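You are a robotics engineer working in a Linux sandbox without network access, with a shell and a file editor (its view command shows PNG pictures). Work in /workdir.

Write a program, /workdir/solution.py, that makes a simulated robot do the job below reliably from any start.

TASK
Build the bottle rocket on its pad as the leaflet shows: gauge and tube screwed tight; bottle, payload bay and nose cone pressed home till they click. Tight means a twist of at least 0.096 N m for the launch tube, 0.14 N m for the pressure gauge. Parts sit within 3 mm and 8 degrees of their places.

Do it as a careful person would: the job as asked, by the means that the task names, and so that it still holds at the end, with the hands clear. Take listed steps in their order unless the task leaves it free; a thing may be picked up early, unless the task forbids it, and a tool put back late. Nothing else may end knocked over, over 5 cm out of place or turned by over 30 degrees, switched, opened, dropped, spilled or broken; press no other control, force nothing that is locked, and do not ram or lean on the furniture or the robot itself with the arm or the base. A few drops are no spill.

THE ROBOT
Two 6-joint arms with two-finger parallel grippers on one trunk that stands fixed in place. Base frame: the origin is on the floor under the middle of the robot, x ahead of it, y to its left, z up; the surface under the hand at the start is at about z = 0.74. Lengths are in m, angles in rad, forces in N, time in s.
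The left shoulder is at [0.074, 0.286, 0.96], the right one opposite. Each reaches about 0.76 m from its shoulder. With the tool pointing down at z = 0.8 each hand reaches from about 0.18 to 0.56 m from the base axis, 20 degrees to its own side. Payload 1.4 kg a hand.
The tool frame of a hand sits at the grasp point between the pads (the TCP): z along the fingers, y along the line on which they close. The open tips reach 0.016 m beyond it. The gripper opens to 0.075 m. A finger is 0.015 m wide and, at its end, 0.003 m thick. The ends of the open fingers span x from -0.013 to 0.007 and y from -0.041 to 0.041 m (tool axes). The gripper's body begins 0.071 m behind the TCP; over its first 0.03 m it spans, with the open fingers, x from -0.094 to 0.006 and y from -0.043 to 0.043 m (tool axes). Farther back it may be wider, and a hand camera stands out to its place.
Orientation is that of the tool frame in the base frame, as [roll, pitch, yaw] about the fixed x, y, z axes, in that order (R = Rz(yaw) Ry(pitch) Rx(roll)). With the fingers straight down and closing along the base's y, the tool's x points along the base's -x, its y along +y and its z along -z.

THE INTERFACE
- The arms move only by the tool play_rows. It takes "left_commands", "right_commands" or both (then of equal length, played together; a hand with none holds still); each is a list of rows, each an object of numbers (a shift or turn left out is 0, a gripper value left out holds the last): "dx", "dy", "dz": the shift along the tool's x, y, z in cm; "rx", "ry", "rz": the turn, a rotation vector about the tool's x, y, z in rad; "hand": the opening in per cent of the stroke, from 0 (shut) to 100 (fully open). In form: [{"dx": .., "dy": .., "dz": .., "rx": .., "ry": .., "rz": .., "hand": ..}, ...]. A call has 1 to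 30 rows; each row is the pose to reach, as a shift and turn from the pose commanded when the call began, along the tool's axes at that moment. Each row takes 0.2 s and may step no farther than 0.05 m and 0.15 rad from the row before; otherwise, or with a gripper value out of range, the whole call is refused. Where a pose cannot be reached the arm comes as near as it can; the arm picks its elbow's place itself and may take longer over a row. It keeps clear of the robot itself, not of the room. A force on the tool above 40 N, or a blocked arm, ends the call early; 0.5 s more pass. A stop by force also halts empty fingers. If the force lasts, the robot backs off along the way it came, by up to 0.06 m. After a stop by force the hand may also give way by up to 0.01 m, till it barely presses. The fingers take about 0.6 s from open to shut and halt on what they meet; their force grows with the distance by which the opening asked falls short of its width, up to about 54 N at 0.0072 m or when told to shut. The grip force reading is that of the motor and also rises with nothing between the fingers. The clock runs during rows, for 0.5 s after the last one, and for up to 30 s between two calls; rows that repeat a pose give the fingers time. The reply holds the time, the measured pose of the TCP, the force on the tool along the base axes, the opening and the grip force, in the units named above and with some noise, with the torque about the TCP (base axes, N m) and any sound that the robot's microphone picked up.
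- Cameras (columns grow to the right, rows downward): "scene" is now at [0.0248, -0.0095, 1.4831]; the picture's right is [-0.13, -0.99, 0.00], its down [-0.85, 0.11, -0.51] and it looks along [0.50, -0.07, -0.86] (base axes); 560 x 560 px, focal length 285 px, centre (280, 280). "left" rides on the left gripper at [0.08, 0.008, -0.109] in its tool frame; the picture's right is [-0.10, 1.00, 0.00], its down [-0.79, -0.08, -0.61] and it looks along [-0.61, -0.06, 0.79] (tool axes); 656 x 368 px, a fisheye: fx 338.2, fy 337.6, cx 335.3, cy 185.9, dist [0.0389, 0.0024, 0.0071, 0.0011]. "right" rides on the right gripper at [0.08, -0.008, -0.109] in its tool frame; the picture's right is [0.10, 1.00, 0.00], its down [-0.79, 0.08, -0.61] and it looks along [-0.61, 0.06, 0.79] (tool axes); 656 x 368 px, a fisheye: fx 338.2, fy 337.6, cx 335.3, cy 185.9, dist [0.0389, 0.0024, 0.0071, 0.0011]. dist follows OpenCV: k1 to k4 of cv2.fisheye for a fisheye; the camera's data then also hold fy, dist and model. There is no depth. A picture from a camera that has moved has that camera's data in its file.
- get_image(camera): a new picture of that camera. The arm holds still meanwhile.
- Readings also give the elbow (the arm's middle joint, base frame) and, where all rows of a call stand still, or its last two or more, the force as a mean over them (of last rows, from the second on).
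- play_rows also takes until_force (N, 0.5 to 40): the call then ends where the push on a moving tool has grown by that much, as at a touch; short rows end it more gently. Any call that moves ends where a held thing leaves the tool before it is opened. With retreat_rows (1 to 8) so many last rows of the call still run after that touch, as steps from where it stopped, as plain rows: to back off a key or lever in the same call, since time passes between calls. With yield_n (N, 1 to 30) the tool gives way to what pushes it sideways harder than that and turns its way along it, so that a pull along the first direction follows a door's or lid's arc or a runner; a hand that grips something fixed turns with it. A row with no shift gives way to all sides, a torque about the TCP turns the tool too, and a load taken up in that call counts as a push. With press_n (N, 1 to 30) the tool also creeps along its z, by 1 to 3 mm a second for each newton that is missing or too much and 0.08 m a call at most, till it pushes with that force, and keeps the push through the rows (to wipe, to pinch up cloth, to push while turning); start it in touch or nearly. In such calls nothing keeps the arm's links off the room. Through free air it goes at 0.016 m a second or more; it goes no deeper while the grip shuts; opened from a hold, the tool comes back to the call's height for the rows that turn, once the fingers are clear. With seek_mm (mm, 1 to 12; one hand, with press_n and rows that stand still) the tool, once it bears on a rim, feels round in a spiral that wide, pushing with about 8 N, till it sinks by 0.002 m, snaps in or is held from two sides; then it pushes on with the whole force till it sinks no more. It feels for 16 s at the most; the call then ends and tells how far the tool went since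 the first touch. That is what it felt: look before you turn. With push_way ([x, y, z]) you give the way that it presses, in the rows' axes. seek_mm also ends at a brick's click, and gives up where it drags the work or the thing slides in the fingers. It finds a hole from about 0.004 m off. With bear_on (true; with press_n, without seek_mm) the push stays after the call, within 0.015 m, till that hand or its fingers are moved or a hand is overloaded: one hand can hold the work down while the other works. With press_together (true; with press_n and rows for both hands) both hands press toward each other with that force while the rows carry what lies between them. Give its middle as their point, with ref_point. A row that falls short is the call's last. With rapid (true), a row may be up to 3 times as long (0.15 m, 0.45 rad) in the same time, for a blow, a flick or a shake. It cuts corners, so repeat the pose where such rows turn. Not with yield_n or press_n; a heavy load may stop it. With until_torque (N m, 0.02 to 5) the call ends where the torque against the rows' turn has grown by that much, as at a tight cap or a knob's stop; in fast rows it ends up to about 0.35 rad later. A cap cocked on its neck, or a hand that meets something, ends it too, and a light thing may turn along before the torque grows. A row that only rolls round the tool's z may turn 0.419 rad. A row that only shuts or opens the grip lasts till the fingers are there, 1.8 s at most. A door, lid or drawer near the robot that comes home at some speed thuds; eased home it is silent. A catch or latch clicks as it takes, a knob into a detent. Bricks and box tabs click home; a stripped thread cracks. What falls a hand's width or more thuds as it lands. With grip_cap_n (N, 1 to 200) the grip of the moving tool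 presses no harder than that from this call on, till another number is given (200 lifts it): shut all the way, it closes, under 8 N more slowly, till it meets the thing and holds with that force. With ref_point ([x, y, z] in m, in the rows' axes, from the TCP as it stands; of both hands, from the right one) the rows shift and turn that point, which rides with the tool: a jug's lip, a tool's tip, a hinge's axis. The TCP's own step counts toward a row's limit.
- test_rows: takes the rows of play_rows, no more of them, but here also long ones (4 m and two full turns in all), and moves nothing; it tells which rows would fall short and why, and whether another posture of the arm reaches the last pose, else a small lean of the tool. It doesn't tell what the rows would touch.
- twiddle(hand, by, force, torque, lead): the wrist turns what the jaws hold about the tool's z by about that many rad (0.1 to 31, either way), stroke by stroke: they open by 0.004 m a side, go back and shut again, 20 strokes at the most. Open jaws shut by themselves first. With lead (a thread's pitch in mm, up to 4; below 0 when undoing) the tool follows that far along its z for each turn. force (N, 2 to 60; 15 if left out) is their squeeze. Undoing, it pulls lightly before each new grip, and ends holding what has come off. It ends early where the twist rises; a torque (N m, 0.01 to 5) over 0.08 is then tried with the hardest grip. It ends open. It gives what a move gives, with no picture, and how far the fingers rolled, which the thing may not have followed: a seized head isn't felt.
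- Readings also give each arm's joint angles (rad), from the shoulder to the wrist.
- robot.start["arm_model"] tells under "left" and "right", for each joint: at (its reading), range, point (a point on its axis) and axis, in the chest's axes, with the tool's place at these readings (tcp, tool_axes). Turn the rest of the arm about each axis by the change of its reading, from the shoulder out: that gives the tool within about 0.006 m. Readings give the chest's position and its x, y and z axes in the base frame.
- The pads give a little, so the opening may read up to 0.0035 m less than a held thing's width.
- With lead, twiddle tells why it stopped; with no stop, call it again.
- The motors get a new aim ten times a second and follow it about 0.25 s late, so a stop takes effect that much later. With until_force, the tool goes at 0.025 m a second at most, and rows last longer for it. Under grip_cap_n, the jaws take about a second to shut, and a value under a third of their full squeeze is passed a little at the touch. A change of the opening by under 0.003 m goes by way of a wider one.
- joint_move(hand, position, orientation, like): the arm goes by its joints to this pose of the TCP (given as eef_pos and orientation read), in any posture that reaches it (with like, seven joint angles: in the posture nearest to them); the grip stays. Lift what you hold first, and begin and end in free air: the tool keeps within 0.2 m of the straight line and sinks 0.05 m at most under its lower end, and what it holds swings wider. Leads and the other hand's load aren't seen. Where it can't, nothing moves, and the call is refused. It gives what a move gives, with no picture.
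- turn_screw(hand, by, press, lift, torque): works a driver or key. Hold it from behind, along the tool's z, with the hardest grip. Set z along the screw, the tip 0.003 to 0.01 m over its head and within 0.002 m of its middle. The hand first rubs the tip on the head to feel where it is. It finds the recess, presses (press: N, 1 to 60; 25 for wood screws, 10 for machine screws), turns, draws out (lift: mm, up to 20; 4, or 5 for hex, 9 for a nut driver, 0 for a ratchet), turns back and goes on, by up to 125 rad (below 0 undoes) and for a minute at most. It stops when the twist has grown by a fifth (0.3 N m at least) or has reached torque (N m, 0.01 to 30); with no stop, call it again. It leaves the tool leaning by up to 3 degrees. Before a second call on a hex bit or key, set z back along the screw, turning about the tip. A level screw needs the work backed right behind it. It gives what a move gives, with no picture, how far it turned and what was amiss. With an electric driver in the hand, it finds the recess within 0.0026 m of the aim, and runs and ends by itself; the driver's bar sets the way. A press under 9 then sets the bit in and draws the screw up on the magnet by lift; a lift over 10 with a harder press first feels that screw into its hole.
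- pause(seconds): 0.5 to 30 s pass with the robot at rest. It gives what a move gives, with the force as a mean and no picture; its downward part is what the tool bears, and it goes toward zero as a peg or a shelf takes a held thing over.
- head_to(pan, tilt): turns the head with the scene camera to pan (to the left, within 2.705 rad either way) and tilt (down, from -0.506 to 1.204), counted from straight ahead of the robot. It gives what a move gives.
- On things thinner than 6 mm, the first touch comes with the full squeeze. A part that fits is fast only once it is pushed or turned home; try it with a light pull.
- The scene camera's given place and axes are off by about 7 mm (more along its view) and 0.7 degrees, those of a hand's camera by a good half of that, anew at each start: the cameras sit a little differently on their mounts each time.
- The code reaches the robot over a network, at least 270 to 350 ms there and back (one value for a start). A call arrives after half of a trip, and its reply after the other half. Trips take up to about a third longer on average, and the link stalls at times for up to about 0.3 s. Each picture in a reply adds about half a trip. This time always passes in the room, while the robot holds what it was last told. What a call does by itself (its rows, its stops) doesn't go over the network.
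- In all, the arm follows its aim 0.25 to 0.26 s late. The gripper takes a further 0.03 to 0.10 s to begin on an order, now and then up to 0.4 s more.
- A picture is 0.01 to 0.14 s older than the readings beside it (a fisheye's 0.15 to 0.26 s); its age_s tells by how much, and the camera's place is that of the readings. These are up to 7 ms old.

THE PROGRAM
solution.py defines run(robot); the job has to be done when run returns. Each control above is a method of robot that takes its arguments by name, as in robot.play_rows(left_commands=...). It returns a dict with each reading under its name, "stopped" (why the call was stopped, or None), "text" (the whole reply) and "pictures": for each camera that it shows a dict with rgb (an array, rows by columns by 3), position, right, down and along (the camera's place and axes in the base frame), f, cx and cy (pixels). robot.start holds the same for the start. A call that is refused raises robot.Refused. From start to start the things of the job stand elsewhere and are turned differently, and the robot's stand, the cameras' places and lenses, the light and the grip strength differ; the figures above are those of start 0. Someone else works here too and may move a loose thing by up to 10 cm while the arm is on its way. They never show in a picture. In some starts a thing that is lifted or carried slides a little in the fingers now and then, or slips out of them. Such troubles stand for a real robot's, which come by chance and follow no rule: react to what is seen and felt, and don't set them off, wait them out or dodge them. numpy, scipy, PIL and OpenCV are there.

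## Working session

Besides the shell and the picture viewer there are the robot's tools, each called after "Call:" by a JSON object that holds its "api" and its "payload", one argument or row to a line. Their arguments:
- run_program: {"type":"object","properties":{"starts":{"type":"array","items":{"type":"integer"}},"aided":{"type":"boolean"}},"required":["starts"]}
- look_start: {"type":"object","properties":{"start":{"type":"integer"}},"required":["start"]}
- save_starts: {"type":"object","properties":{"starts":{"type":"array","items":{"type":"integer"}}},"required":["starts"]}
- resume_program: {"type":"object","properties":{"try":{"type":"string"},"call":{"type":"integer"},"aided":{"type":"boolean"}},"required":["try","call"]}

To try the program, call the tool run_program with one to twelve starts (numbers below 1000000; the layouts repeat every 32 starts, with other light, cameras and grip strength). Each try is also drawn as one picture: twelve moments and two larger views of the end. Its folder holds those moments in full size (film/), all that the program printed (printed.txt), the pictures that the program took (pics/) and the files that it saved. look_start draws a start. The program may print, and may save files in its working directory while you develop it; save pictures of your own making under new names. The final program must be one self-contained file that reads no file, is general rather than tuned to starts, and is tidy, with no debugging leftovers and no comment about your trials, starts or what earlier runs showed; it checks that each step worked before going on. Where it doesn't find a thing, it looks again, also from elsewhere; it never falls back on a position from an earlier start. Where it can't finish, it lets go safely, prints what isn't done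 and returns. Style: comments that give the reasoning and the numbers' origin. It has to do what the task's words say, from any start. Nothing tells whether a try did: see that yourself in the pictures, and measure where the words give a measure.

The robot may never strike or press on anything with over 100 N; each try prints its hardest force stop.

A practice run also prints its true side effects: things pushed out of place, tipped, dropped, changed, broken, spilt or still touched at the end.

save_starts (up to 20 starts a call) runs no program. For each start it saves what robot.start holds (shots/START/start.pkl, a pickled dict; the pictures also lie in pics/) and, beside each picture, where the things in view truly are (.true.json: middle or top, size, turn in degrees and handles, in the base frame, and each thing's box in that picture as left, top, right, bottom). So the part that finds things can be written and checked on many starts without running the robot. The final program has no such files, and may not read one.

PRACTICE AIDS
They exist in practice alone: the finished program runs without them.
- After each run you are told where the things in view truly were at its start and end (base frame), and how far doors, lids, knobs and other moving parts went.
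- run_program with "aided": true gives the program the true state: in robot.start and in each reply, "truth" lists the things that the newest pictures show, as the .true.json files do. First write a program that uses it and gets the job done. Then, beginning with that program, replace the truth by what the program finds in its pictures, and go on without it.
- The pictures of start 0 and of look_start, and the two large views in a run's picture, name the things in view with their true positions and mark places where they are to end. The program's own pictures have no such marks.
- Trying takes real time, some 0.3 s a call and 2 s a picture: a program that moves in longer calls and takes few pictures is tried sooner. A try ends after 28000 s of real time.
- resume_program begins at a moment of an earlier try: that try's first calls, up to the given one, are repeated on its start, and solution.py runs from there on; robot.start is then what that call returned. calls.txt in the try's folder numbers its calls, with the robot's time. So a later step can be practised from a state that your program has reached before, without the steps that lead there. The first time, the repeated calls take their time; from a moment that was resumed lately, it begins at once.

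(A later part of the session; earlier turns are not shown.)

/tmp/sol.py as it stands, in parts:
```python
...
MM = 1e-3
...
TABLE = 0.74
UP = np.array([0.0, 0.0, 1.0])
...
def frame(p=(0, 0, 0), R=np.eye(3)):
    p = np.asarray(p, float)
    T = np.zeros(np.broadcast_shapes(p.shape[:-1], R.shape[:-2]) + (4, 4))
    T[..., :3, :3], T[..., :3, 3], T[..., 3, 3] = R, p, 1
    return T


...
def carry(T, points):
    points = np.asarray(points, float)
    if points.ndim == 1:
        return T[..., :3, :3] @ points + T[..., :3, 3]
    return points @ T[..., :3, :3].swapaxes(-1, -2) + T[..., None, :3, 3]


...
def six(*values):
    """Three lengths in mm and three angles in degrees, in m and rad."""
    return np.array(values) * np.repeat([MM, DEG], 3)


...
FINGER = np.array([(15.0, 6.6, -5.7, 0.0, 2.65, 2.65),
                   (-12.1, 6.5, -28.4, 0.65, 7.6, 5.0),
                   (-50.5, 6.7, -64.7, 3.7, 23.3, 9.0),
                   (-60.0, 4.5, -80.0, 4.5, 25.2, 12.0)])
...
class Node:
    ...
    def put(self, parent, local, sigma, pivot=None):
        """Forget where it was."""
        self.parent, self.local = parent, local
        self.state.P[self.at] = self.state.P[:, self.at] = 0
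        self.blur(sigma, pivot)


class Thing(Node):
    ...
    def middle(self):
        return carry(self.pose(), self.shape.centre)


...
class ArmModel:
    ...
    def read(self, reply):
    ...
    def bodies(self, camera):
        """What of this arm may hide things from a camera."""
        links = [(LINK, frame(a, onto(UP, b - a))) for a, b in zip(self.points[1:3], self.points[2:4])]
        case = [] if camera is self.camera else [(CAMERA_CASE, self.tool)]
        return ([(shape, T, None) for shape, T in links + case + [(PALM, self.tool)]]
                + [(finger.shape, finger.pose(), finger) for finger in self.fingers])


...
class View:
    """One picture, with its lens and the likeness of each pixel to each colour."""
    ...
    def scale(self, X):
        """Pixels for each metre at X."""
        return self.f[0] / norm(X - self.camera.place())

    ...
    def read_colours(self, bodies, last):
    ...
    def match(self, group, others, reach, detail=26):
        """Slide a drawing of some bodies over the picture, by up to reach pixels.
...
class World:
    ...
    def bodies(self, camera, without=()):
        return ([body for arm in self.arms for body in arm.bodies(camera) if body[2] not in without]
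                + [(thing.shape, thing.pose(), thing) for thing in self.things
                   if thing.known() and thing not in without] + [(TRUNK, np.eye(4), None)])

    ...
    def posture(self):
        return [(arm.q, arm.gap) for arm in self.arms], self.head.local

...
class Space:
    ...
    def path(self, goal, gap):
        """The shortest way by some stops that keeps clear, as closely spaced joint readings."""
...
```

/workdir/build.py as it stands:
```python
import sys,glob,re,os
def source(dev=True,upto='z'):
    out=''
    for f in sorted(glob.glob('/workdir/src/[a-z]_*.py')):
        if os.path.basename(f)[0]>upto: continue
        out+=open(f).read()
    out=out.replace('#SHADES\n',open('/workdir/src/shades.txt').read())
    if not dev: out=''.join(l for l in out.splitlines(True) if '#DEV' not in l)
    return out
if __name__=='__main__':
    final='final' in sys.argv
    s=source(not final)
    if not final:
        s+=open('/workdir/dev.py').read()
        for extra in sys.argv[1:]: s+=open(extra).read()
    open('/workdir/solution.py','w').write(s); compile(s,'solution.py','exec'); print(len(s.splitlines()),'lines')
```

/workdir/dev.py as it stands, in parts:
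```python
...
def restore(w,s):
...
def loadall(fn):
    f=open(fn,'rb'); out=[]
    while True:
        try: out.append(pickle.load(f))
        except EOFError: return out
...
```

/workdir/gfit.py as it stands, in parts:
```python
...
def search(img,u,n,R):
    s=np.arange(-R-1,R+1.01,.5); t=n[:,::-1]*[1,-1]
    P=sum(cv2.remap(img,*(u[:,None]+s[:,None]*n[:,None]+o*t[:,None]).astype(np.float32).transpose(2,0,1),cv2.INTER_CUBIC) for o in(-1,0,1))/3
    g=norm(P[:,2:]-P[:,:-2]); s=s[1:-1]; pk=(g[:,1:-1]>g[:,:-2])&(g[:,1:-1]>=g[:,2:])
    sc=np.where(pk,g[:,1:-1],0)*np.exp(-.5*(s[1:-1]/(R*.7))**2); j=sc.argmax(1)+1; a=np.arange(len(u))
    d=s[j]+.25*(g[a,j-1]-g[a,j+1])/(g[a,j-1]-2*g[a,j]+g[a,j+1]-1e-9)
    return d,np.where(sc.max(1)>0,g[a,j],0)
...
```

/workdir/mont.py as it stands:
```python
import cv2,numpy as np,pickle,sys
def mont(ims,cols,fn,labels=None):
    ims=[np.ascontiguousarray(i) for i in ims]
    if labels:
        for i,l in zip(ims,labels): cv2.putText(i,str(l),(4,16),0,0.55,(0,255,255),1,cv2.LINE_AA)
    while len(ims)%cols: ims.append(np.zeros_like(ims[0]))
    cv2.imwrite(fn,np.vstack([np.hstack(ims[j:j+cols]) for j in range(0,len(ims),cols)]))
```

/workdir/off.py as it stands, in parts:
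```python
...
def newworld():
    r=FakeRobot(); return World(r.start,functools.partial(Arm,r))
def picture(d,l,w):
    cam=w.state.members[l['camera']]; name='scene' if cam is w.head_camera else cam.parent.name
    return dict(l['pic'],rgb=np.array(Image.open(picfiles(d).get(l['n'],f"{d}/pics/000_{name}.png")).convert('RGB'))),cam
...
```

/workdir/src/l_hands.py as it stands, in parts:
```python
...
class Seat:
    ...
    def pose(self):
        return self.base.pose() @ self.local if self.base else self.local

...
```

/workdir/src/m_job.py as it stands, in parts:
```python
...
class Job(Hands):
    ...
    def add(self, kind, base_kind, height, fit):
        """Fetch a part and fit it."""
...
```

```bash
cd /workdir; cut -c1-150 runs/039_start111/log.txt | head -40
```

```text
[309] look r | seal 0.73 e[ 4.1 -5.   2.5] t0/1 | tube 0.97 e[ 4.5 -4.2 -0.2] t0/0
[310] look l | seal 0.80 e[ 4.  -4.9  2.1] t0/1 | tube 1.35 e[ 4.5 -4.2 -0.2] t0/0
[312] aligned seal aside [ 0. -0.  0.]
[313] look r | seal 0.73 e[ 4.5 -4.   0.9] t0/1 | tube 1.15 e[ 4.6 -4.3 -0.2] t0/0
[314] look l | seal 0.77 e[ 4.4 -4.   1.1] t0/1 | tube 1.34 e[ 4.6 -4.3 -0.2] t0/0
[315]   to 88.5 h 87.4 off [-0.3  1. ] [-0.  0.  0.] F [0.6 0.3 0.2] 
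[316]   to 86.5 h 85.7 off [-0.5  0.3] [0.1 0.1 0.1] F [0.3 0.4 0.2] 
[317] look r | seal 0.74 e[ 4.2 -4.8  0.8] t0/1 | tube 0.96 e[ 4.6 -4.4 -0.3] t0/0
[318] look l | seal 0.81 e[ 4.2 -4.8  0.7] t0/1 | tube 1.38 e[ 4.6 -4.4 -0.3] t0/0
[319]   to 84.5 h 85.4 off [0.4 0.8] [-0.   0.   0.1] F [-0.5  0.4 -0.2] 
[320]   to 82.5 h 83.4 off [0.5 0.2] [-0.  0. -0.] F [-0.1  0.4  1.1] 
[321]   to 80.5 h 82.5 off [0.6 0.1] [-0. -0. -0.] F [-0.6  0.4  2. ] 
[322]   to 78.5 h 80.1 off [0.8 0.3] [-0. -0. -0.] F [ 0.3 -0.1  0.8] 
[323]   to 76.5 h 77.2 off [1.3 0.1] [-0. -0. -0.] F [0.2 0.  0.2] 
[324]   to 74.5 h 76.1 off [0.4 0.4] [-0. -0. -0.] F [1.3 0.5 1.4] 
[325]   to 72.5 h 73.2 off [-0.1 -0.7] [-0.1  0.1 -0. ] F [-1.7  0.7  0.7] 
[326]   to 66.3 h 67.1 off [-0.  -0.8] [-0.   0.2  0. ] F [-0.7  0.7  1. ] 
[328]   >> stopped in row 4 (right hand): the held thing left the tool; the commanded pose is now the measured one
Traceback (most recent call last):
  File "solution.py", line 2975, in run
    try: (STOP or Job.work)(job); job.wind_up()
         ~~~~~~~~~~~~~~~~~~^^^^^
  File "solution.py", line 2988, in STOP
    arm.line(seat.tool(start+0.015),0.01); arm.line(seat.tool(start))
    ~~~~~~~~^^^^^^^^^^^^^^^^^^^^^^^^^^^^^
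  File "solution.py", line 1618, in line
    raise Trouble(f'the {self.name} arm was stopped: {self.stopped}')
<run_path>.Trouble: the right arm was stopped: stopped in row 4 (right hand): the held thing left the tool; the commanded pose is now the measured one
```

```bash
cd /workdir; for p in 114:243:311 119:289:312 126:257:284 113:327:425; do IFS=: read s a b <<< "$p"; echo "== $s"; awk -v a=$a -v b=$b -F'[][]' '$2>=a && $2<=b' runs/038_start$s/log.txt | grep -v "  to \|find" | cut -c1-130; done; awk -F'[][]' '$2>=385 && $2<=402' runs/038_start119/log.txt | cut -c1-130
```

```text
== 114
[243] look l | tube 1.37 e[-1.1  6.5 -1.1] t0/0
[243] home? tube [-0.   0.1 -0.6] lean 0.3 score 1.37
[243] mark
[243] === seal
[243] leg 3.1 left tilt 30 goal
[246] look l | seal 0.89 e[-3.3  6.6 -0.3] t0/0
[250] look l | seal 0.88 e[-3.3  6.6 -0.3] t0/0
[255] gap 31.5
[257] look l | seal 0.37 e[-8.4  3.3 12.5] t4/0
[259] TROUBLE the seal is no longer between the fingers
[259] === seal
[259] === seek seal
[265] leg 3.1 left tilt 30 goal
[267] look l | seal 0.82 e[-2.8  6.5 -0.3] t0/0
[272] look l | seal 0.95 e[-2.8  6.8 -0.3] t0/0
[278] gap 31.4
[280] look l | seal 0.83 e[-2.3  7.3  0.1] t1/0
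[280] leg 2.7 left tilt 29 goal
[282] look l | seal 0.73 e[0.1 5.  0.2] t0/1 | tube 1.26 e[-1.  6. -0.] t0/0
[284] helper worth 2.1 far 0.25
[285] aligned seal aside [0. 0. 0.]
[286] look l | seal 0.79 e[ 0.7  5.7 -0.6] t0/1 | tube 1.11 e[-1.  6. -0.] t0/0
[287] look r | seal 0.68 e[ 0.1  6.  -0.3] t0/1 | tube 1.11 e[-1.   6.  -0.1] t0/0
[290] look l | seal 0.77 e[-0.4  4.8  0.6] t0/1 | tube 1.37 e[-1.   6.  -0.1] t0/0
[291] look r | seal 0.66 e[-0.4  4.9  0.6] t0/1 | tube 0.92 e[-1.   6.  -0.1] t0/0
[300]   >> stopped in row 1 (left hand): the held thing left the tool; the commanded pose is now the measured one
[300] TROUBLE the left arm was stopped: stopped in row 1 (left hand): the held thing left the tool; the commanded pose is now the 
[303] look l | seal -0.26 e[-2.9  5.7 99.5] t0/0
[304] look r | seal nan e[-3.   5.8 99.6] t0/0
[306] === seal
[306] home? seal [0. 0. 0.] lean 0.0 score nan
[306] helper worth 2.7 far 0.2
[309] look l | seal 0.42 e[-0.9  6.   0. ] t0/0
[310] look r | seal nan e[-0.9  5.9  0. ] t0/0
[310] home? seal [ 0.   0.1 -0.1] lean 0.2 score 0.42
[310] mark
[310] === collar
[310] leg 2.9 left tilt 30 goal
== 119
[289] look l | tube 0.97 e[ 4.5 -6.2 -0.6] t1/0
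[289] home? tube [ 0.  -0.2 -0.2] lean 0.7 score 0.97
[289] mark
[289] === seal
[289] leg 3.1 left tilt 40 goal
[292] look l | seal 0.86 e[ 5.8 -4.1 -0.3] t0/0
[298] look l | seal 0.90 e[ 5.8 -4.2 -0.2] t0/0
[301] gap 33.9
[303] look l | seal 0.82 e[ 6.  -3.9  0.9] t0/1
[303] leg 2.6 left tilt 40 goal
[305] look l | seal -0.34 e[ 26.2 -31.6 120.8] t0/0 | tube 0.97 e[ 4.3 -6.3 -0.4] t0/0
[307] TROUBLE the seal is no longer between the fingers
[307] === seal
[307] === seek seal
== 126
[257] look r | tube 1.04 e[-2.6  1.5 -0.8] t1/0
[257] home? tube [ 0.1  0.1 -0.3] lean 0.8 score 1.04
[257] mark
[257] === seal
[257] leg 3.0 left tilt 40 goal
[261] look l | seal 0.89 e[-3.  -0.2 -0.3] t0/0
[267] look l | seal 0.85 e[-3.  -0.3 -0.2] t0/0
[273] gap 30.9
[275] look l | seal 0.88 e[-3.8  1.   0.9] t0/1
[275] leg 2.6 left tilt 40 goal
[277] look l | seal -0.29 e[ 76.5  81.  127.7] t0/91 | tube 0.92 e[-2.4  0.6 -0.5] t0/0
[279] TROUBLE the seal is no longer between the fingers
[279] === seal
[279] === seek seal
== 113
[327] look r | tube 1.03 e[ 4.4  5.2 -0.5] t1/0
[327] home? tube [-0.   0.1 -0.2] lean 0.9 score 1.03
[327] mark
[327] === seal
[327] === rake seal
[331] look l | seal 0.82 e[ 5.   1.4 -0.3] t0/0
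[336] look l | seal 0.93 e[ 5.4  1.2 -0.3] t0/0
[344] === seek seal
[351] TROUBLE no way to bring the seal to its place
[351] === seal
[351] === seek seal
[358] TROUBLE no way to bring the seal to its place
[358] === seal
[358] === seek seal
[376] TROUBLE no way to bring the seal to its place
[376] === seal
[376] === seek seal
[406] leg 14.3 right tilt 45 goal
[408] look r | seal 0.73 e[3.2 5.  1.1] t91/90
[413] look r | seal 0.75 e[3.  4.9 1.4] t91/90
[417] gap 30.7
[419] look r | seal -0.55 e[ 14.  -32.7  39.8] t90/170
[421] TROUBLE the seal is no longer between the fingers
[421] === seal
[421] === seek seal
[390] look l | seal 0.71 e[ 4.5 -6.   0.3] t22/22
[392] gap 31.8
[393]   >> stopped in row 4 (left hand): the held thing left the tool; the commanded pose is now the measured one
[393] TROUBLE the left arm was stopped: stopped in row 4 (left hand): the held thing left the tool; the commanded pose is now the 
[396] look l | seal -0.42 e[ 4.5 -5.3 98.6] t23/0
[398] === seal
[398] home? seal [0. 0. 0.] lean 0.0 score nan
[398] helper worth 2.7 far 0.2
[401] look l | seal 0.72 e[ 4.3 -6.  -0.2] t0/0
[401] home? seal [ 0.1  0.2 -0.5] lean 0.3 score 0.72
[401] mark
[401] === collar
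[401] leg 2.8 left tilt 30 goal
```

```bash
cd /workdir; export OMP_NUM_THREADS=1 OPENBLAS_NUM_THREADS=1; cat > sg.py <<'EOF'
exec(open('/workdir/off.py').read())
import re
for d in sorted(glob.glob('runs/03[0-8]_*')):
    if not os.path.exists(d+'/moves.pkl') or not os.path.exists(d+'/log.txt'): continue
    M={m['n']:m for m in loadall(d+'/moves.pkl')}; cur=None; L=open(d+'/log.txt',errors='ignore').read().split('\n')
    for i,l in enumerate(L):
        m=re.match(r'\[(\d+)\] === (.*)',l)
        if m: cur=m[2].split()[-1]
        m=re.match(r'\[(\d+)\] gap',l)
        if m and cur=='seal':
            n=int(m[1]); arm=M[n]['arm']; nxt=[x for x in L[i+1:i+6]]
            lost=any('no longer' in x or 'left the tool' in x for x in nxt)
            T=M[n]['tool']; tips=carry(T,np.array([(x,0,FINGER[0,0]) for x in FINGER[0,1:3]])*MM)[:,2].min()-TABLE
            e=[re.search(r'seal \S+ (e\[.*?\] t\S+)',x) for x in nxt if 'look' in x]
            print(d[5:].ljust(13),n,'LOST' if lost else '    ','tilt %.0f tips %.1f'%(math.degrees(math.acos(-T[2,2])),tips*1e3),'gaps',' '.join('%.1f'%(M[k]['gap']*1e3) for k in range(n,n+8) if k in M and M[k]['arm']==arm),'F',M[n]['force'].round(0), 'pre F',M[n-1]['force'][2].round(0) if n-1 in M else '')
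EOF
python3 sg.py
```

```text
030_start12   255      tilt 20 tips 1.9 gaps 31.1 31.1 31.1 31.1 31.1 F [ 0. -2.  5.] pre F 4.0
030_start2    255 LOST tilt 30 tips 1.4 gaps 31.9 31.1 49.0 49.0 49.0 49.0 F [ 1. -1.  2.] pre F 2.0
030_start2    278      tilt 30 tips 1.8 gaps 31.6 31.4 31.4 31.4 31.4 F [ 1. -1.  1.] pre F -1.0
030_start3    319      tilt 40 tips 0.9 gaps 31.4 31.4 31.4 31.4 31.4 F [ 0. -1.  2.] pre F 3.0
030_start4    268      tilt 40 tips 1.1 gaps 30.9 30.9 30.9 30.9 30.9 F [-0.  1.  1.] pre F 1.0
030_start8    247 LOST tilt 40 tips 1.4 gaps 31.7 31.7 31.2 49.2 49.2 49.2 F [-1.  0.  2.] pre F 2.0
030_start8    272      tilt 45 tips 23.2 gaps 31.4 31.4 31.4 31.4 31.4 F [1. 1. 2.] pre F 2.0
032_start32   275      tilt 31 tips 1.3 gaps 31.3 31.3 31.3 31.3 31.3 F [-1.  0.  0.] pre F 2.0
032_start33   255      tilt 31 tips 1.1 gaps 31.2 31.2 31.2 31.2 31.2 F [0. 1. 2.] pre F 2.0
032_start34   246      tilt 30 tips 1.4 gaps 31.2 31.4 31.2 31.2 31.2 F [-1.  1.  1.] pre F 3.0
032_start37   275      tilt 31 tips 1.6 gaps 31.4 31.4 31.4 31.4 31.4 F [-1.  0.  1.] pre F 3.0
032_start38   270      tilt 30 tips 2.1 gaps 31.4 31.4 31.4 31.4 31.4 F [0. 1. 1.] pre F 2.0
032_start39   244      tilt 50 tips 1.2 gaps 31.4 31.4 31.4 31.4 31.4 F [ 0. -0.  1.] pre F 1.0
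032_start42   380      tilt 50 tips 0.4 gaps 31.6 31.6 31.6 31.6 31.6 F [-0.  1.  3.] pre F 5.0
034_start41   770      tilt 41 tips 1.2 gaps 31.0 31.0 31.0 31.0 31.0 F [0. 0. 1.] pre F 2.0
034_start41   817      tilt 61 tips 22.7 gaps 31.0 31.0 31.0 31.0 31.0 F [-1. -2.  2.] pre F 3.0
034_start41   957 LOST tilt 50 tips 4.0 gaps 30.6 30.6 48.6 48.6 48.6 F [ 1.  0. -0.] pre F -2.0
034_start41   1006      tilt 50 tips 1.4 gaps 30.6 30.6 30.6 30.6 30.6 F [-1. -0. -1.] pre F -2.0
034_start43   289 LOST tilt 40 tips 1.1 gaps 30.7 30.7 30.7 48.6 48.6 48.6 F [-2. -2. -0.] pre F 3.0
034_start43   319      tilt 30 tips 24.6 gaps 31.4 31.4 31.4 31.4 31.4 F [0. 0. 1.] pre F 2.0
034_start43   407      tilt 26 tips 114.5 gaps 32.6 31.4 31.4 31.4 31.4 F [ 0.  0. -1.] pre F 0.0
034_start51   239      tilt 20 tips 2.9 gaps 31.4 31.4 31.5 31.5 31.5 F [-1.  1.  5.] pre F 3.0
034_start52   253      tilt 40 tips 1.2 gaps 30.7 30.7 30.7 30.7 30.7 F [ 0.  0. -0.] pre F 2.0
034_start53   242 LOST tilt 21 tips 3.2 gaps 30.9 30.9 30.9 48.9 48.9 F [0. 2. 5.] pre F 6.0
034_start53   268      tilt 21 tips 3.2 gaps 31.5 31.2 31.2 31.2 31.2 F [0. 2. 4.] pre F 4.0
034_start54   393 LOST tilt 30 tips 1.7 gaps 31.7 30.8 48.8 48.8 48.8 48.8 F [ 0. -0.  2.] pre F 4.0
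034_start54   419      tilt 30 tips 1.5 gaps 31.0 31.3 31.1 31.1 31.1 F [1. 1. 3.] pre F 4.0
034_start54   568 LOST tilt 50 tips 24.0 gaps 31.1 31.1 31.1 49.1 49.1 28.6 F [ 1. -2.  2.] pre F 6.0
034_start54   617      tilt 51 tips 22.8 gaps 31.0 31.0 31.0 31.0 31.0 F [-0.  0.  1.] pre F 0.0
034_start66   255      tilt 31 tips 2.2 gaps 31.5 31.5 31.5 31.5 31.5 F [-0. -0.  0.] pre F 3.0
034_start71   279      tilt 50 tips 1.7 gaps 30.4 30.4 30.4 30.4 30.4 F [-0.  0.  2.] pre F 1.0
034_start74   246      tilt 30 tips 2.0 gaps 31.4 31.4 31.4 31.4 31.4 F [ 2. -0.  2.] pre F 3.0
034_start76   233      tilt 20 tips 1.6 gaps 31.1 31.1 31.1 31.1 31.1 F [-1.  0.  2.] pre F 3.0
038_start111  293      tilt 40 tips 0.8 gaps 30.6 30.6 30.6 30.6 30.6 F [-0.  0.  2.] pre F 2.0
038_start111  372 LOST tilt 34 tips 115.1 gaps 32.5 31.5 31.4 31.4 31.4 49.4 F [ 1.  0. -0.] pre F -0.0
038_start111  398      tilt 45 tips 23.1 gaps 31.2 31.2 31.2 31.2 31.2 F [ 2. -0.  1.] pre F 1.0
038_start112  229      tilt 30 tips 0.6 gaps 30.6 30.6 30.6 30.6 30.6 F [-1. -0.  2.] pre F 3.0
038_start113  417 LOST tilt 53 tips 14.0 gaps 30.7 30.5 41.5 41.5 41.5 41.5 F [ 3.  1. -0.] pre F 0.0
038_start113  456      tilt 50 tips 1.1 gaps 31.5 31.0 31.0 31.0 31.0 F [-4.  2.  3.] pre F 4.0
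038_start114  255 LOST tilt 30 tips 0.8 gaps 31.5 31.2 49.3 49.3 49.3 49.3 F [-1.  2.  4.] pre F 3.0
038_start114  278      tilt 30 tips 0.9 gaps 31.4 31.4 31.4 31.4 31.4 F [ 0. -0.  3.] pre F 4.0
038_start119  301 LOST tilt 40 tips 1.6 gaps 33.9 31.1 31.1 49.0 49.0 49.0 F [ 1. -1.  2.] pre F 4.0
038_start119  326      tilt 30 tips 23.5 gaps 30.4 30.4 30.4 30.4 30.4 F [-1.  1.  0.] pre F 1.0
038_start119  392 LOST tilt 28 tips 115.7 gaps 31.8 30.8 30.8 30.8 48.6 48.6 F [ 1. -1.  2.] pre F -0.0
038_start120  254      tilt 40 tips 1.2 gaps 30.9 30.9 30.9 30.9 30.9 F [-0.  0.  2.] pre F 4.0
038_start120  332 LOST tilt 45 tips 116.6 gaps 32.4 31.4 31.4 31.4 31.4 49.3 F [-1. -0.  0.] pre F -1.0
038_start121  245      tilt 30 tips 1.5 gaps 31.0 31.0 31.0 31.0 31.0 F [-0. -0.  4.] pre F 4.0
038_start122  244      tilt 20 tips 2.2 gaps 31.0 31.0 31.0 31.0 31.0 F [ 1. -1.  3.] pre F 4.0
038_start126  273 LOST tilt 40 tips 1.3 gaps 30.9 30.9 30.9 48.9 48.9 48.9 F [-1.  1.  4.] pre F 2.0
038_start126  300      tilt 40 tips 0.7 gaps 31.1 31.1 31.1 31.1 31.2 F [-0.  1.  3.] pre F 4.0
038_start127  292      tilt 50 tips 0.7 gaps 31.1 31.3 31.3 31.3 31.3 F [ 1. -1.  2.] pre F 5.0
038_start127  371      tilt 45 tips 116.7 gaps 32.5 31.3 31.3 31.3 31.3 F [-1. -0. -0.] pre F -1.0
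038_start127  453 LOST tilt 38 tips 111.8 gaps 32.1 30.9 30.9 30.9 30.9 F [ 0. -0. -0.] pre F 0.0
038_start127  520      tilt 60 tips 115.3 gaps 32.5 31.3 31.3 31.3 31.3 F [ 1. -0.  0.] pre F 0.0
```

```bash
cd /workdir; for d in runs/03[0-8]_*; do [ -f $d/log.txt ] && awk -v d=${d#runs/} '/=== /{cur=$NF} /TROUBLE/ && /no longer|left the tool|does not sit in the hand/{printf "%s %s %s %s\n", d,$1,cur,($0~/no longer/?"gone":($0~/left the/?"left":"tipped"))}' $d/log.txt; done | awk '{a[$1]=a[$1]" "$2$3":"$4} END{for(k in a) print k,a[k]}' | sort; grep -c reconsider runs/038*/log.txt
```

```text
030_start12  [1201]bay:gone
030_start2  [259]seal:gone
030_start3  [338]seal:left
030_start8  [253]seal:gone
032_start33  [768]ballast:tipped [773]ballast:tipped
032_start42  [831]fin:tipped
032_start44  [51]gauge:tipped [128]gauge:left
034_start41  [781]seal:gone [828]seal:gone [904]nose:gone [961]seal:gone
034_start43  [295]seal:gone
034_start53  [249]seal:gone [296]seal:gone
034_start54  [397]seal:gone [439]seal:left [574]seal:gone
038_start111  [375]seal:left [481]can:left
038_start113  [421]seal:gone [957]bay:tipped
038_start114  [259]seal:gone [300]seal:left
038_start119  [307]seal:gone [393]seal:left
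038_start120  [335]seal:left
038_start126  [279]seal:gone
038_start127  [454]seal:left
runs/038_start109/log.txt:0
runs/038_start110/log.txt:0
runs/038_start111/log.txt:8
runs/038_start112/log.txt:2
runs/038_start113/log.txt:4
runs/038_start114/log.txt:4
runs/038_start119/log.txt:1
runs/038_start120/log.txt:30
runs/038_start121/log.txt:3
runs/038_start122/log.txt:1
runs/038_start126/log.txt:1
runs/038_start127/log.txt:2
```

```bash
cd /workdir; for d in runs/03[2-8]_*; do [ -f $d/log.txt ] && grep -B3 "home? seal" $d/log.txt | grep -E "look . \| seal" | grep -v "nan" | awk -v d=${d#runs/} '{print d,$0}' | sed 's/| tube.*//' | python3 -c "
import sys,re
o=[]
for l in sys.stdin:
    m=re.search(r'\[(\d+)\] look (.) \| seal (\S+)(?: e\[(.*?)\] t(\d+)/(\d+))?',l)
    if not m: continue
    e=list(map(float,m[4].split())) if m[4] else None
    ok='?' if e is None else 'T' if abs(e[2])<3 and abs(e[0])<12 and abs(e[1])<12 else 'F'
    if float(m[3])>0.05 or ok=='T': o.append(ok+m[3])
if o: print(l.split()[0],' '.join(o))
"; done; for k in gauge tube collar can fin bottle bay ballast chute nose; do echo -n "$k: "; cat runs/03[4-8]_*/log.txt | grep "home? $k" | awk '{print $NF}' | sort -n | tr '\n' ' ' | cut -c1-160; echo; done
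```

```text
032_start32 T0.52
032_start33 T0.58 T0.44
032_start34 T0.39
032_start37 F0.36
032_start38 T0.48
032_start39 T0.45
032_start42 T0.25
034_start41 T0.52
034_start43 F0.16 T0.53
034_start51 T0.07 T0.56
034_start52 F0.27
034_start54 F0.34
034_start66 T0.54
034_start71 F0.40
034_start74 T0.55 T0.42
034_start76 T-0.04 T0.42
038_start109 T0.27
038_start111 F0.17 T0.52
038_start112 F0.12 T0.42
038_start113 T0.57
038_start114 T0.42
038_start119 F0.08 T0.72
038_start120 F0.26 F0.19 F0.15
038_start121 T0.47
038_start122 T0.24 T0.61
038_start126 T0.57
038_start127 F0.29 F0.27 F0.28 F0.10 T0.62
gauge: 0.23 0.35 0.50 0.55 0.62 0.64 0.68 0.69 0.71 0.72 0.72 0.73 0.73 0.83 0.84 0.85 0.85 0.88 0.91 0.91 0.91 0.91 0.96 0.98 

tube: 0.69 0.84 0.87 0.97 0.98 1.03 1.04 1.09 1.09 1.12 1.14 1.24 1.25 1.28 1.29 1.29 1.31 1.31 1.31 1.32 1.32 1.37 

collar: 0.87 0.87 0.91 0.93 0.93 0.93 0.93 0.93 0.94 0.94 0.95 0.95 0.99 1.00 1.01 1.03 1.04 1.15 1.16 

can: 0.36 0.71 0.74 0.81 0.82 0.82 0.84 0.85 0.85 0.86 0.86 0.86 0.88 0.88 0.88 0.89 0.89 0.89 0.89 0.90 0.90 0.90 0.90 0.91 0.91 0.91 0.91 0.91 0.91 0.92 0.93 0.93 

fin: 0.81 0.84 0.84 0.84 0.87 0.87 0.88 0.88 0.89 0.89 0.90 0.90 0.91 0.91 0.91 0.92 0.93 0.93 0.94 0.94 0.94 0.96 0.96 0.96 0.96 0.97 0.98 0.99 0.99 1.04 1.12 1.15 

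bottle: 0.71 0.74 0.77 0.78 0.80 0.80 0.81 0.82 0.83 0.86 0.87 0.87 0.88 0.89 0.91 0.95 

bay: 0.44 0.45 0.45 0.45 0.52 0.52 0.53 0.59 0.60 0.62 0.63 0.65 0.69 0.76 0.88 

ballast: 0.67 0.69 0.70 0.73 0.74 0.75 0.79 0.80 0.80 0.81 0.85 0.85 

chute: 0.74 0.76 0.82 0.84 0.86 0.92 1.03 1.05 1.14 1.18 1.27 1.30 

nose: 0.96 0.97 0.97 0.97 1.07 1.21 1.24 1.24 1.26 1.27 1.28 1.32 
```

```bash
cd /workdir; awk -F'[][]' '$2>=346 && $2<=400' runs/038_start120/log.txt | cut -c1-150 | head -50; grep -A1 "TROUBLE" runs/038_start120/log.txt | cut -c1-150 | tail -12
```

```text
[346] look r | seal 0.15 e[42.2  2.8 20.5] t0/180
[346] home? seal [0. 0. 0.] lean 0.0 score 0.15
[346] mark
[346] === collar
[346] leg 3.1 left tilt 10 goal
[349] look l | collar 0.58 e[ 5.7 -0.8 -0. ] t0/0
[357] look l | collar nan e[ 5.7 -0.8  0. ] t0/0
[360] gap 47.6
[362] look l | collar 0.62 e[ 7.3 -0.7  0.2] t3/1
[362] leg 2.9 left tilt 14 goal
[364] look l | collar 1.01 e[ 8.  -0.7  0.5] t0/0 | tube nan e[ 7.1 -1.3  0.3] t0/0
[369] helper worth 2.2 far 0.25
[370] aligned collar aside [0. 0. 0.]
[371] look l | collar 1.06 e[ 7.4 -0.9  1.2] t0/0 | tube 1.06 e[ 7.2 -1.2  0.3] t0/0
[372] look r | collar 0.92 e[ 7.5 -0.8  0.5] t0/0 | tube 1.58 e[ 7.2 -1.3  0.3] t0/0
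[373]   to 37.1 h 36.0 off [-0.2 -0.7] [0.  0.1 0.2] F [-0.5  0.2 -0.1] 
[374]   to 34.7 h 34.6 off [0.9 0.3] [0.  0.1 0.2] F [-0.5  0.3  0.7] 
[375] look l | collar 1.00 e[ 7.1 -0.8 -0.3] t0/0 | tube 1.14 e[ 7.2 -1.3  0.3] t0/0
[376] look r | collar 0.80 e[ 6.9 -0.9  0.5] t0/0 | tube 1.48 e[ 7.2 -1.3  0.3] t0/0
[377]   to 32.3 h 31.3 off [-0.1  0.3] [0.  0.3 0.1] F [-1.8  1.  -0.2] 
[378]   to 29.9 h 28.6 off [0.5 0.8] [-0.1  0.2  0.1] F [ 0.8 -0.6  0.9] 
[379]   to 27.5 h 26.4 off [-0.6  1. ] [-0.   0.2  0. ] F [-1.8 -0.2 -0.2] 
[380]   to 25.1 h 25.5 off [0.  0.2] [-0.1  0.  -0. ] F [-2.7  1.7  0.5] 
[381]   to 22.7 h 23.0 off [ 0.1 -0. ] [-0.1  0.  -0. ] F [0.5 0.3 0.6] 
[382]   to 14.7 h 16.7 off [ 0.1 -0.6] [-0.1  0.  -0.1] F [ 2.  -0.1  0.2] 
[383]   to 6.7 h 7.4 off [ 0.3 -0.2] [-0.1  0.2 -0.1] F [-0.3  0.6  1.6] 
[384]   to -1.3 h 6.9 off [ 0.5 -1. ] [-0.2 -0.  -0.1] F [1.4 0.4 5.6] 
[385]   press h 6.0 off [ 1.3  0.4  0.  -0.1 -0.2 -0. ] F [ 1.7 -0.1  2.4] 
[387] aligned collar aside [-0.7  0.6  0. ]
[388] look l | collar 0.97 e[ 7.4 -0.6  1.2] t2/3 | tube 1.30 e[ 7.2 -1.2  0.3] t0/0
[389] look r | collar 1.03 e[ 7.3 -0.6  1.1] t2/3 | tube nan e[ 7.2 -1.2  0.2] t0/0
[390]   to 37.1 h 33.1 off [-0.9  0.6] [-0.3  0.4 -0.1] F [ 5.2 -1.9 -1.9] 
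[391]   to 34.7 h 32.4 off [-0.3 -0.1] [-0.3  0.2 -0.2] F [-0.7  1.4  0. ] 
[392] look l | collar 1.00 e[ 7.5 -0.7  0.3] t0/1 | tube 1.18 e[ 7.2 -1.2  0.2] t0/0
[393] look r | collar 1.10 e[ 7.4 -0.7  0.4] t0/1 | tube 1.33 e[ 7.2 -1.2  0.3] t0/0
[394]   to 32.3 h 31.1 off [0.8 0.4] [ 0.  -0.2 -0.2] F [-1.6  1.6  0.3] 
[395]   to 29.9 h 29.6 off [1.2 0.6] [ 0.  -0.4 -0.1] F [ 0.  -0.1  0. ] 
[396]   to 27.5 h 27.5 off [0.3 0.2] [-0.1 -0.4 -0.2] F [ 0.6 -0.4 -0.6] 
[397]   to 25.1 h 24.7 off [-0.4  0.1] [ 0.  -0.1  0.2] F [-0.2 -0.1  0.4] 
[398]   to 22.7 h 22.5 off [-0.1  0.1] [0.  0.  0.2] F [-0.8 -0.1  0.6] 
[399]   to 14.7 h 15.2 off [ 1.6 -0.2] [ 0.1 -0.1  0.3] F [ 3.8 -1.5 -1.5] 
[400]   to 6.7 h 7.9 off [ 1.2 -1.3] [ 0.  -0.1  0.2] F [0.  0.1 2. ] 
--
[500] TROUBLE the left arm was stopped: out of reach
[503] look l | collar 0.92 e[ 7.5 -0.3  0.9] t1/2
--
[709] TROUBLE the collar does not go in
[712] look l | collar 0.97 e[ 7.5  0.2 -0.1] t8/9
--
[929] TROUBLE the collar does not go in
[932] look r | collar 0.88 e[ 6.7 -1.9  2. ] t1/2
--
[1142] TROUBLE the collar does not go in
[1145] look r | collar 0.64 e[ 6.  -2.4  0.5] t3/3
```

```bash
cd /workdir; export OMP_NUM_THREADS=1 OPENBLAS_NUM_THREADS=1; cat off.py; grep -n "def " src/f_view.py; sed -n '/def match/,/^    def [a-z]*_/p' src/f_view.py | head -60
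```

```text
# offline helpers: exec'd on top of the program's source
import sys,pickle,json,time,os,glob
sys.path.insert(0,'/workdir')
import build as _b
open('/tmp/sol.py','w').write(_b.source(upto=os.environ.get('UPTO','z')))
exec(compile(open('/tmp/sol.py').read(),'/tmp/sol.py','exec'))
from mont import mont
np.set_printoptions(precision=2,suppress=True,linewidth=200)
NAMES={'launch pad':'pad','neck seal':'seal','release collar':'collar','fin can':'can','rocket fin':'fin','ballast weight':'ballast','rolled parachute':'chute','launch tube':'tube','rocket bottle':'bottle','payload bay':'bay','nose cone':'nose','pressure gauge':'gauge','fin holder':'rack','bottle holder':'stand'}
def truepose(t):
    n=NAMES[t['name']]; R=rot_z(t['yaw']*DEG); p=np.array([*t['centre'][:2],t['foot_top_z'][0]])
    if n=='pad': p=p-R@[0.010,0,0]
    if n=='fin': p=p-R@[0.0275,0,0]
    return n,frame(p,R)
def layout(i):
    import tab; T=tab.things(i%32); out={}
    for k,t in T.items():
        if k!='fins': n,P=truepose(t); out[n]=P
    if 'rack' not in out:
        P=[truepose(t)[1] for t in T['fins']]
        out['rack']=frame([*(np.mean([p[:3,3] for p in P],0)+P[0][:3,0]*.0255)[:2],TABLE],P[0][:3,:3])
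    P=out['tube']; out['stand']=frame([*(P[:3,3]-P[:3,0]*.05)[:2],TABLE],P[:3,:3]@rot_z(TURN/2))
    return out
def overlay(w,view,zoom=1,crop=None,gamma=.8):
    im=(255*(np.clip(view.rgb[:,:,::-1],0,255)/255.)**gamma).astype(np.uint8)
    o=np.zeros(2)
    if crop: o=np.array(crop[:2]); im=im[crop[1]:crop[3],crop[0]:crop[2]]
    im=cv2.resize(im,None,fx=zoom,fy=zoom,interpolation=cv2.INTER_CUBIC)
    nodes=[t for t in w.things if t.known()]+(view.camera.parent.fingers if view.camera is not w.head_camera else [])
    for n,(e,c,s) in view.outlines(nodes,w.bodies(view.camera)).items():
        for p,cc in zip(view.project(carry(n.pose(),e[:,:3])),c):
            cv2.circle(im,tuple((((p-o+.5)*zoom-.5)*16).astype(int).tolist()),int(6+4*zoom),(255,255,0) if cc[0]!=cc[1] else (255,0,255),-1,cv2.LINE_AA,4)
    return im
_d=open('/workdir/dev.py').read()
exec(_d[_d.index('def snapshot'):_d.index('class Tap')]); exec(_d[_d.index('def loadall'):_d.index('CPU=[0]')])
from PIL import Image
class FakeRobot:
    def __init__(s,i=0): s.start=pickle.load(open(f'/workdir/shots/{i}/start.pkl','rb'))
def rundir(r):
    return glob.glob(f'/workdir/runs/{r}')[0] if '_' in str(r) else sorted(glob.glob(f'/workdir/runs/{int(r):03d}_*'))[0]
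def newworld():
    r=FakeRobot(); return World(r.start,functools.partial(Arm,r))
def picture(d,l,w):
    cam=w.state.members[l['camera']]; name='scene' if cam is w.head_camera else cam.parent.name
    return dict(l['pic'],rgb=np.array(Image.open(picfiles(d).get(l['n'],f"{d}/pics/000_{name}.png")).convert('RGB'))),cam
@functools.lru_cache(None)
def picfiles(d):
    calls=[int(x.split()[0]) for x in open(d+'/calls.txt') if 'get_image' in x]
    fs=sorted((f for f in glob.glob(d+'/pics/*.png') if not os.path.basename(f).startswith('000')),key=lambda f:int(os.path.basename(f).split('_')[0]))
    return dict(zip(calls[::-1],fs[::-1]))
def replay(d,l,w=None):
    """restore the world before a logged look, and redo it"""
    w=w or newworld(); restore(w,l['world']); p,cam=picture(d,l,w); M=w.state.members
    return w,w.study(p,cam,[M[k] for k in l['focus']],l['search'])
def setread(w,l):
    M=w.state.members
    for a in w.arms:
        e=l['world']['members'][M.index(a)]; T=e['reading']
        a.read({f'{a.name}_eef_pos':T[:3,3],f'{a.name}_orientation':Rotation.from_matrix(T[:3,:3]).as_euler('xyz'),f'{a.name}_finger_gap':e['gap'],f'{a.name}_wrist_force':e['force'],f'{a.name}_moment':e['moment']})
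    w.head.local=l['world']['members'][M.index(w.head)]['local']
def note(*a): pass
def rerun(d,each=None):
    """redo the survey of a run with the present code"""
    L=loadall(d+'/looks.pkl'); r=FakeRobot(); r.head_to=lambda **k:None; j=Job(r); w=j.world; M=w.state.members; it=iter(L); j.views=[]
    for a in w.arms: a.camera.local=L[0]['world']['members'][M.index(a.camera)]['local']
    def look(arm=None,*focus,widely=False):
        l=next(it); setread(w,l); p,cam=picture(d,l,w); v=w.study(p,cam,focus,widely); j.views.append(v)
        if each: each(w,v,l)
        return v
    j.look=j.look_from_above=look; j.travel=j.park=lambda *a,**k:None; j.survey()
    return j
def errors(w,i):
    L=layout(i); out={}
    for k,T in L.items():
        t=w.parts[k]
        out[k]=(t.place()-T[:3,3])*1e3 if t.known() else None
    return out
def load(d):
    i=int(d.split('start')[1]); w=newworld(); restore(w,pickle.load(open(f'/workdir/worlds/{i%32}.pkl','rb'))); V=[]
    for l in loadall(d+'/looks.pkl')[:13]:
        setread(w,l); p,cam=picture(d,l,w); v=View(p,cam,w.posture()); v.read_colours(w.bodies(cam),w.table_colours.get(cam)); V.append(v)
    return i,w,V
def atlook(r,n):
    """a Job whose world is as it was just after the look at call n"""
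    d=rundir(r); l=[l for l in loadall(d+'/looks.pkl') if l['n']==n][0]; j=Job(FakeRobot()); w,v=replay(d,l,j.world); j.view=v
    if l.get('grip'): j.grip=Grip(**l['grip'])
    return j
def show(r,ns,out='v/a.png',cols=2,after=True,zoom=1,crop=None):
    d=rundir(r); L=loadall(d+'/looks.pkl'); ims=[]
    for l in L:
        if l['n'] in ns:
            w,v=replay(d,l); im=overlay(w,v,zoom,crop); im=cv2.resize(im,(656,368)) if im.shape[0]==560 and not crop else im
            cv2.putText(im,str(l['n']),(5,20),0,.6,(0,255,0),2); ims.append(im)
    ims+=[ims[0]*0]*(-len(ims)%cols)
    cv2.imwrite(out,np.vstack([np.hstack(ims[k:k+cols]) for k in range(0,len(ims),cols)]))
def fitted(name):
    d='/workdir/runs/'+name; w=newworld(); restore(w,pickle.load(open(f'/workdir/fitted/{name}.pkl','rb'))); V=[]
    for l in loadall(d+'/looks.pkl')[:13]:
        setread(w,l); p,cam=picture(d,l,w); V.append(View(p,cam,w.posture()))
    return w,V
FITTED=sorted(os.path.basename(f)[:-4] for f in glob.glob('/workdir/fitted/*.pkl'))
13:def shade_weights():
26:def cast(bodies, eye, rays):
39:def grid(low, counts, step):
49:    def __init__(self, picture, camera, posture):
58:    def project(self, X):
66:    def rays(self, uv):
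74:    def cast(self, bodies, uv):
78:    def on_plane(self, uv, z):
83:    def shows(self, uv, margin=0):
86:    def scale(self, X):
90:    def slopes(self, X, ways):
96:    def figures(self, bodies, last):
117:    def read_colours(self, bodies, last):
131:    def like(self, colour, uv):
135:    def match(self, group, others, reach, detail=26):
162:        def slide(values, mask):
182:    def outlines(self, nodes, bodies):
215:    def support(self, node, bodies):
224:    def edge_places(self, T, edges):
230:    def find_edges(self, uv, normal, colours, reach):
241:        def at(values, pixels):
    def match(self, group, others, reach, detail=26):
        """Slide a drawing of some bodies over the picture, by up to reach pixels.

        Returns a score from -1 (not there) over 0 (can't tell) to 1, the share of the drawing
        that is in sight, the best shift, and that shift's covariance."""
        corners = np.vstack([carry(T, shape.corners) for shape, T, _ in group])
        uv = np.clip(self.project(corners), -0.3 * self.size, 1.3 * self.size)
        step = max(1.0, math.sqrt(np.ptp(uv, axis=0).prod()) / detail, reach / 24)
        n = math.ceil(reach / step)
        counts = (np.ptp(uv, axis=0) / step).astype(int) + 8 + 2 * n
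        uv = grid(uv.min(0) - (n + 3) * step, counts, step)
        inner = slice(n, counts[1] - n), slice(n, counts[0] - n)
        depth, who, _, colour = self.cast(group, uv[inner])
        behind, _, _, backdrop = self.cast(others, uv)
        drawn = (who >= 0) & (colour != ANY)
        if not drawn.any():
            return 0, 0, None, None
        clear = self.shows(uv) & (behind > depth.min())
        seen = drawn & (depth < behind[inner] + 0.002)
        share = (seen & clear[inner]).sum() / drawn.sum()
        if seen.sum() < 8:
            return 0, share, None, None
        usual = self.like(backdrop, uv)
        # Beyond the table lies a pale wall, against which white proves nothing.
        wall = (behind > 8) & (abs(self.on_plane(uv, TABLE)[..., :2] - AREA[0]) > np.add(AREA[1], 0.1)).any(-1)
        usual[wall] = np.maximum(usual[wall], self.like(WHITE, uv[wall]))

        def slide(values, mask):
            return cv2.matchTemplate(np.float32(values * clear), np.float32(mask), cv2.TM_CCORR)

        gains = {c: self.like(c, uv) - usual for c in np.unique(colour[seen])}
        gain = sum(slide(values, seen & (colour == c)) for c, values in gains.items())
        count = slide(1, seen)
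        # Its colours have to end at its outline.
        near, far = (cv2.dilate(np.uint8(who >= 0), np.ones((k, k))) for k in (3, 7))
        stray = slide(np.max([0 * usual, *gains.values()], 0), far > near) / (slide(1, far > near) + 4)
        scores = gain / np.maximum(count, max(0.5 * seen.sum(), 10)) - stray
        shifts = grid((-n * step, -n * step), scores.shape[::-1], step).reshape(-1, 2)
        scores = scores.ravel()
        best = scores.argmax()
        weights = np.exp((scores - scores[best]) / 0.03)
        weights /= weights.sum()
        near_best = weights * (norm(shifts - shifts[best]) < 1.5 * step)
        shift = near_best @ shifts / near_best.sum()
        spread = (shifts - shift).T * weights @ (shifts - shift) + np.eye(2) * (1 + 0.7 * step) ** 2
        return scores[best], count.ravel()[best] / drawn.sum(), shift, spread

    def outlines(self, nodes, bodies):
        """For each node, sample the edges that ought to show: points and tangents in its own
        frame, the colours on either side, and which side is the node's (0: both)."""
        eye, drafts = self.camera.place(), []
        for node in nodes:
            T = node.pose()
            edges = node.shape.edges(carry(inv(T), eye))
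            apart = max(1.0, 2.5 / (self.scale(T[:3, 3]) * MM), len(edges) / 700)
            edges = edges[np.arange(0, len(edges), apart).astype(int)]
            X, uv, normal, stretch = self.edge_places(T, edges)
            keep = self.shows(uv, 6) & (stretch > 0.35)
            drafts.append((edges[keep], norm(X - eye)[keep],
                           uv[keep, None] + normal[keep, None] * np.c_[[-2.2, -0.5, 0.5, 2.2]]))
```

```bash
cd /workdir; export OMP_NUM_THREADS=1 OPENBLAS_NUM_THREADS=1; cat > ss.py <<'EOF'
# how well does a seated seal show at exactly its seat, where it truly is / isn't there
exec(open('/workdir/off.py').read())
import re
out={'T':[],'F':[]}
for d in sorted(glob.glob('runs/03[2-8]_*')):
    if not os.path.exists(d+'/log.txt') or not os.path.exists(d+'/looks.pkl'): continue
    txt=open(d+'/log.txt',errors='ignore').read().split('\n')
    ns=set()
    for i,l in enumerate(txt):
        if 'home? seal' in l:
            for x in txt[max(0,i-2):i]:
                m=re.match(r'\[(\d+)\] look . \| seal',x)
                if m: ns.add(int(m[1]))
    if not ns: continue
    for l in loadall(d+'/looks.pkl'):
        if l['n'] not in ns: continue
        t=[t for t in l['truth'] or [] if t['name']=='neck seal']
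        if not t: continue
        ok=abs(t[0]['centre'][2]-.786)<.002
        w=newworld(); restore(w,l['world']); p,cam=picture(d,l,w); seal=w.parts['seal']; tube=w.parts['tube']
        seal.put(tube,frame(.016*UP),six(.8,.8,.8,1,1,1)); seal.found=True
        v=View(p,cam,w.posture()); v.read_colours(w.bodies(cam),w.table_colours.get(cam))
        sc=v.scale(seal.middle())
        s,share,shift,_=v.match([(seal.shape,seal.pose(),seal)],w.bodies(cam,[seal]),0.002*sc+1)
        if shift is None or share<.4: continue
        out['T' if ok else 'F'].append((round(float(s),2),d[5:]+':%d'%l['n']))
print('true',sorted(out['T'])[:14]); print('false',sorted(out['F'])[::-1][:10]); print(len(out['T']),len(out['F']))
EOF
python3 ss.py
```

```text
true [(-0.04, '034_start76:258'), (0.08, '034_start51:264'), (0.22, '032_start42:418'), (0.23, '038_start122:269'), (0.26, '038_start109:324'), (0.35, '032_start34:269'), (0.4, '038_start112:290'), (0.43, '032_start39:268'), (0.43, '034_start74:273'), (0.43, '038_start114:309'), (0.44, '032_start33:280'), (0.46, '032_start38:292'), (0.46, '034_start76:261'), (0.51, '038_start121:270')]
false [(-0.12, '038_start127:358'), (-0.13, '038_start120:289'), (-0.14, '034_start54:684'), (-0.17, '034_start71:312'), (-0.18, '038_start127:328'), (-0.19, '038_start111:386'), (-0.19, '034_start52:286'), (-0.22, '038_start127:343'), (-0.23, '038_start112:278'), (-0.23, '034_start52:287')]
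27 83
```

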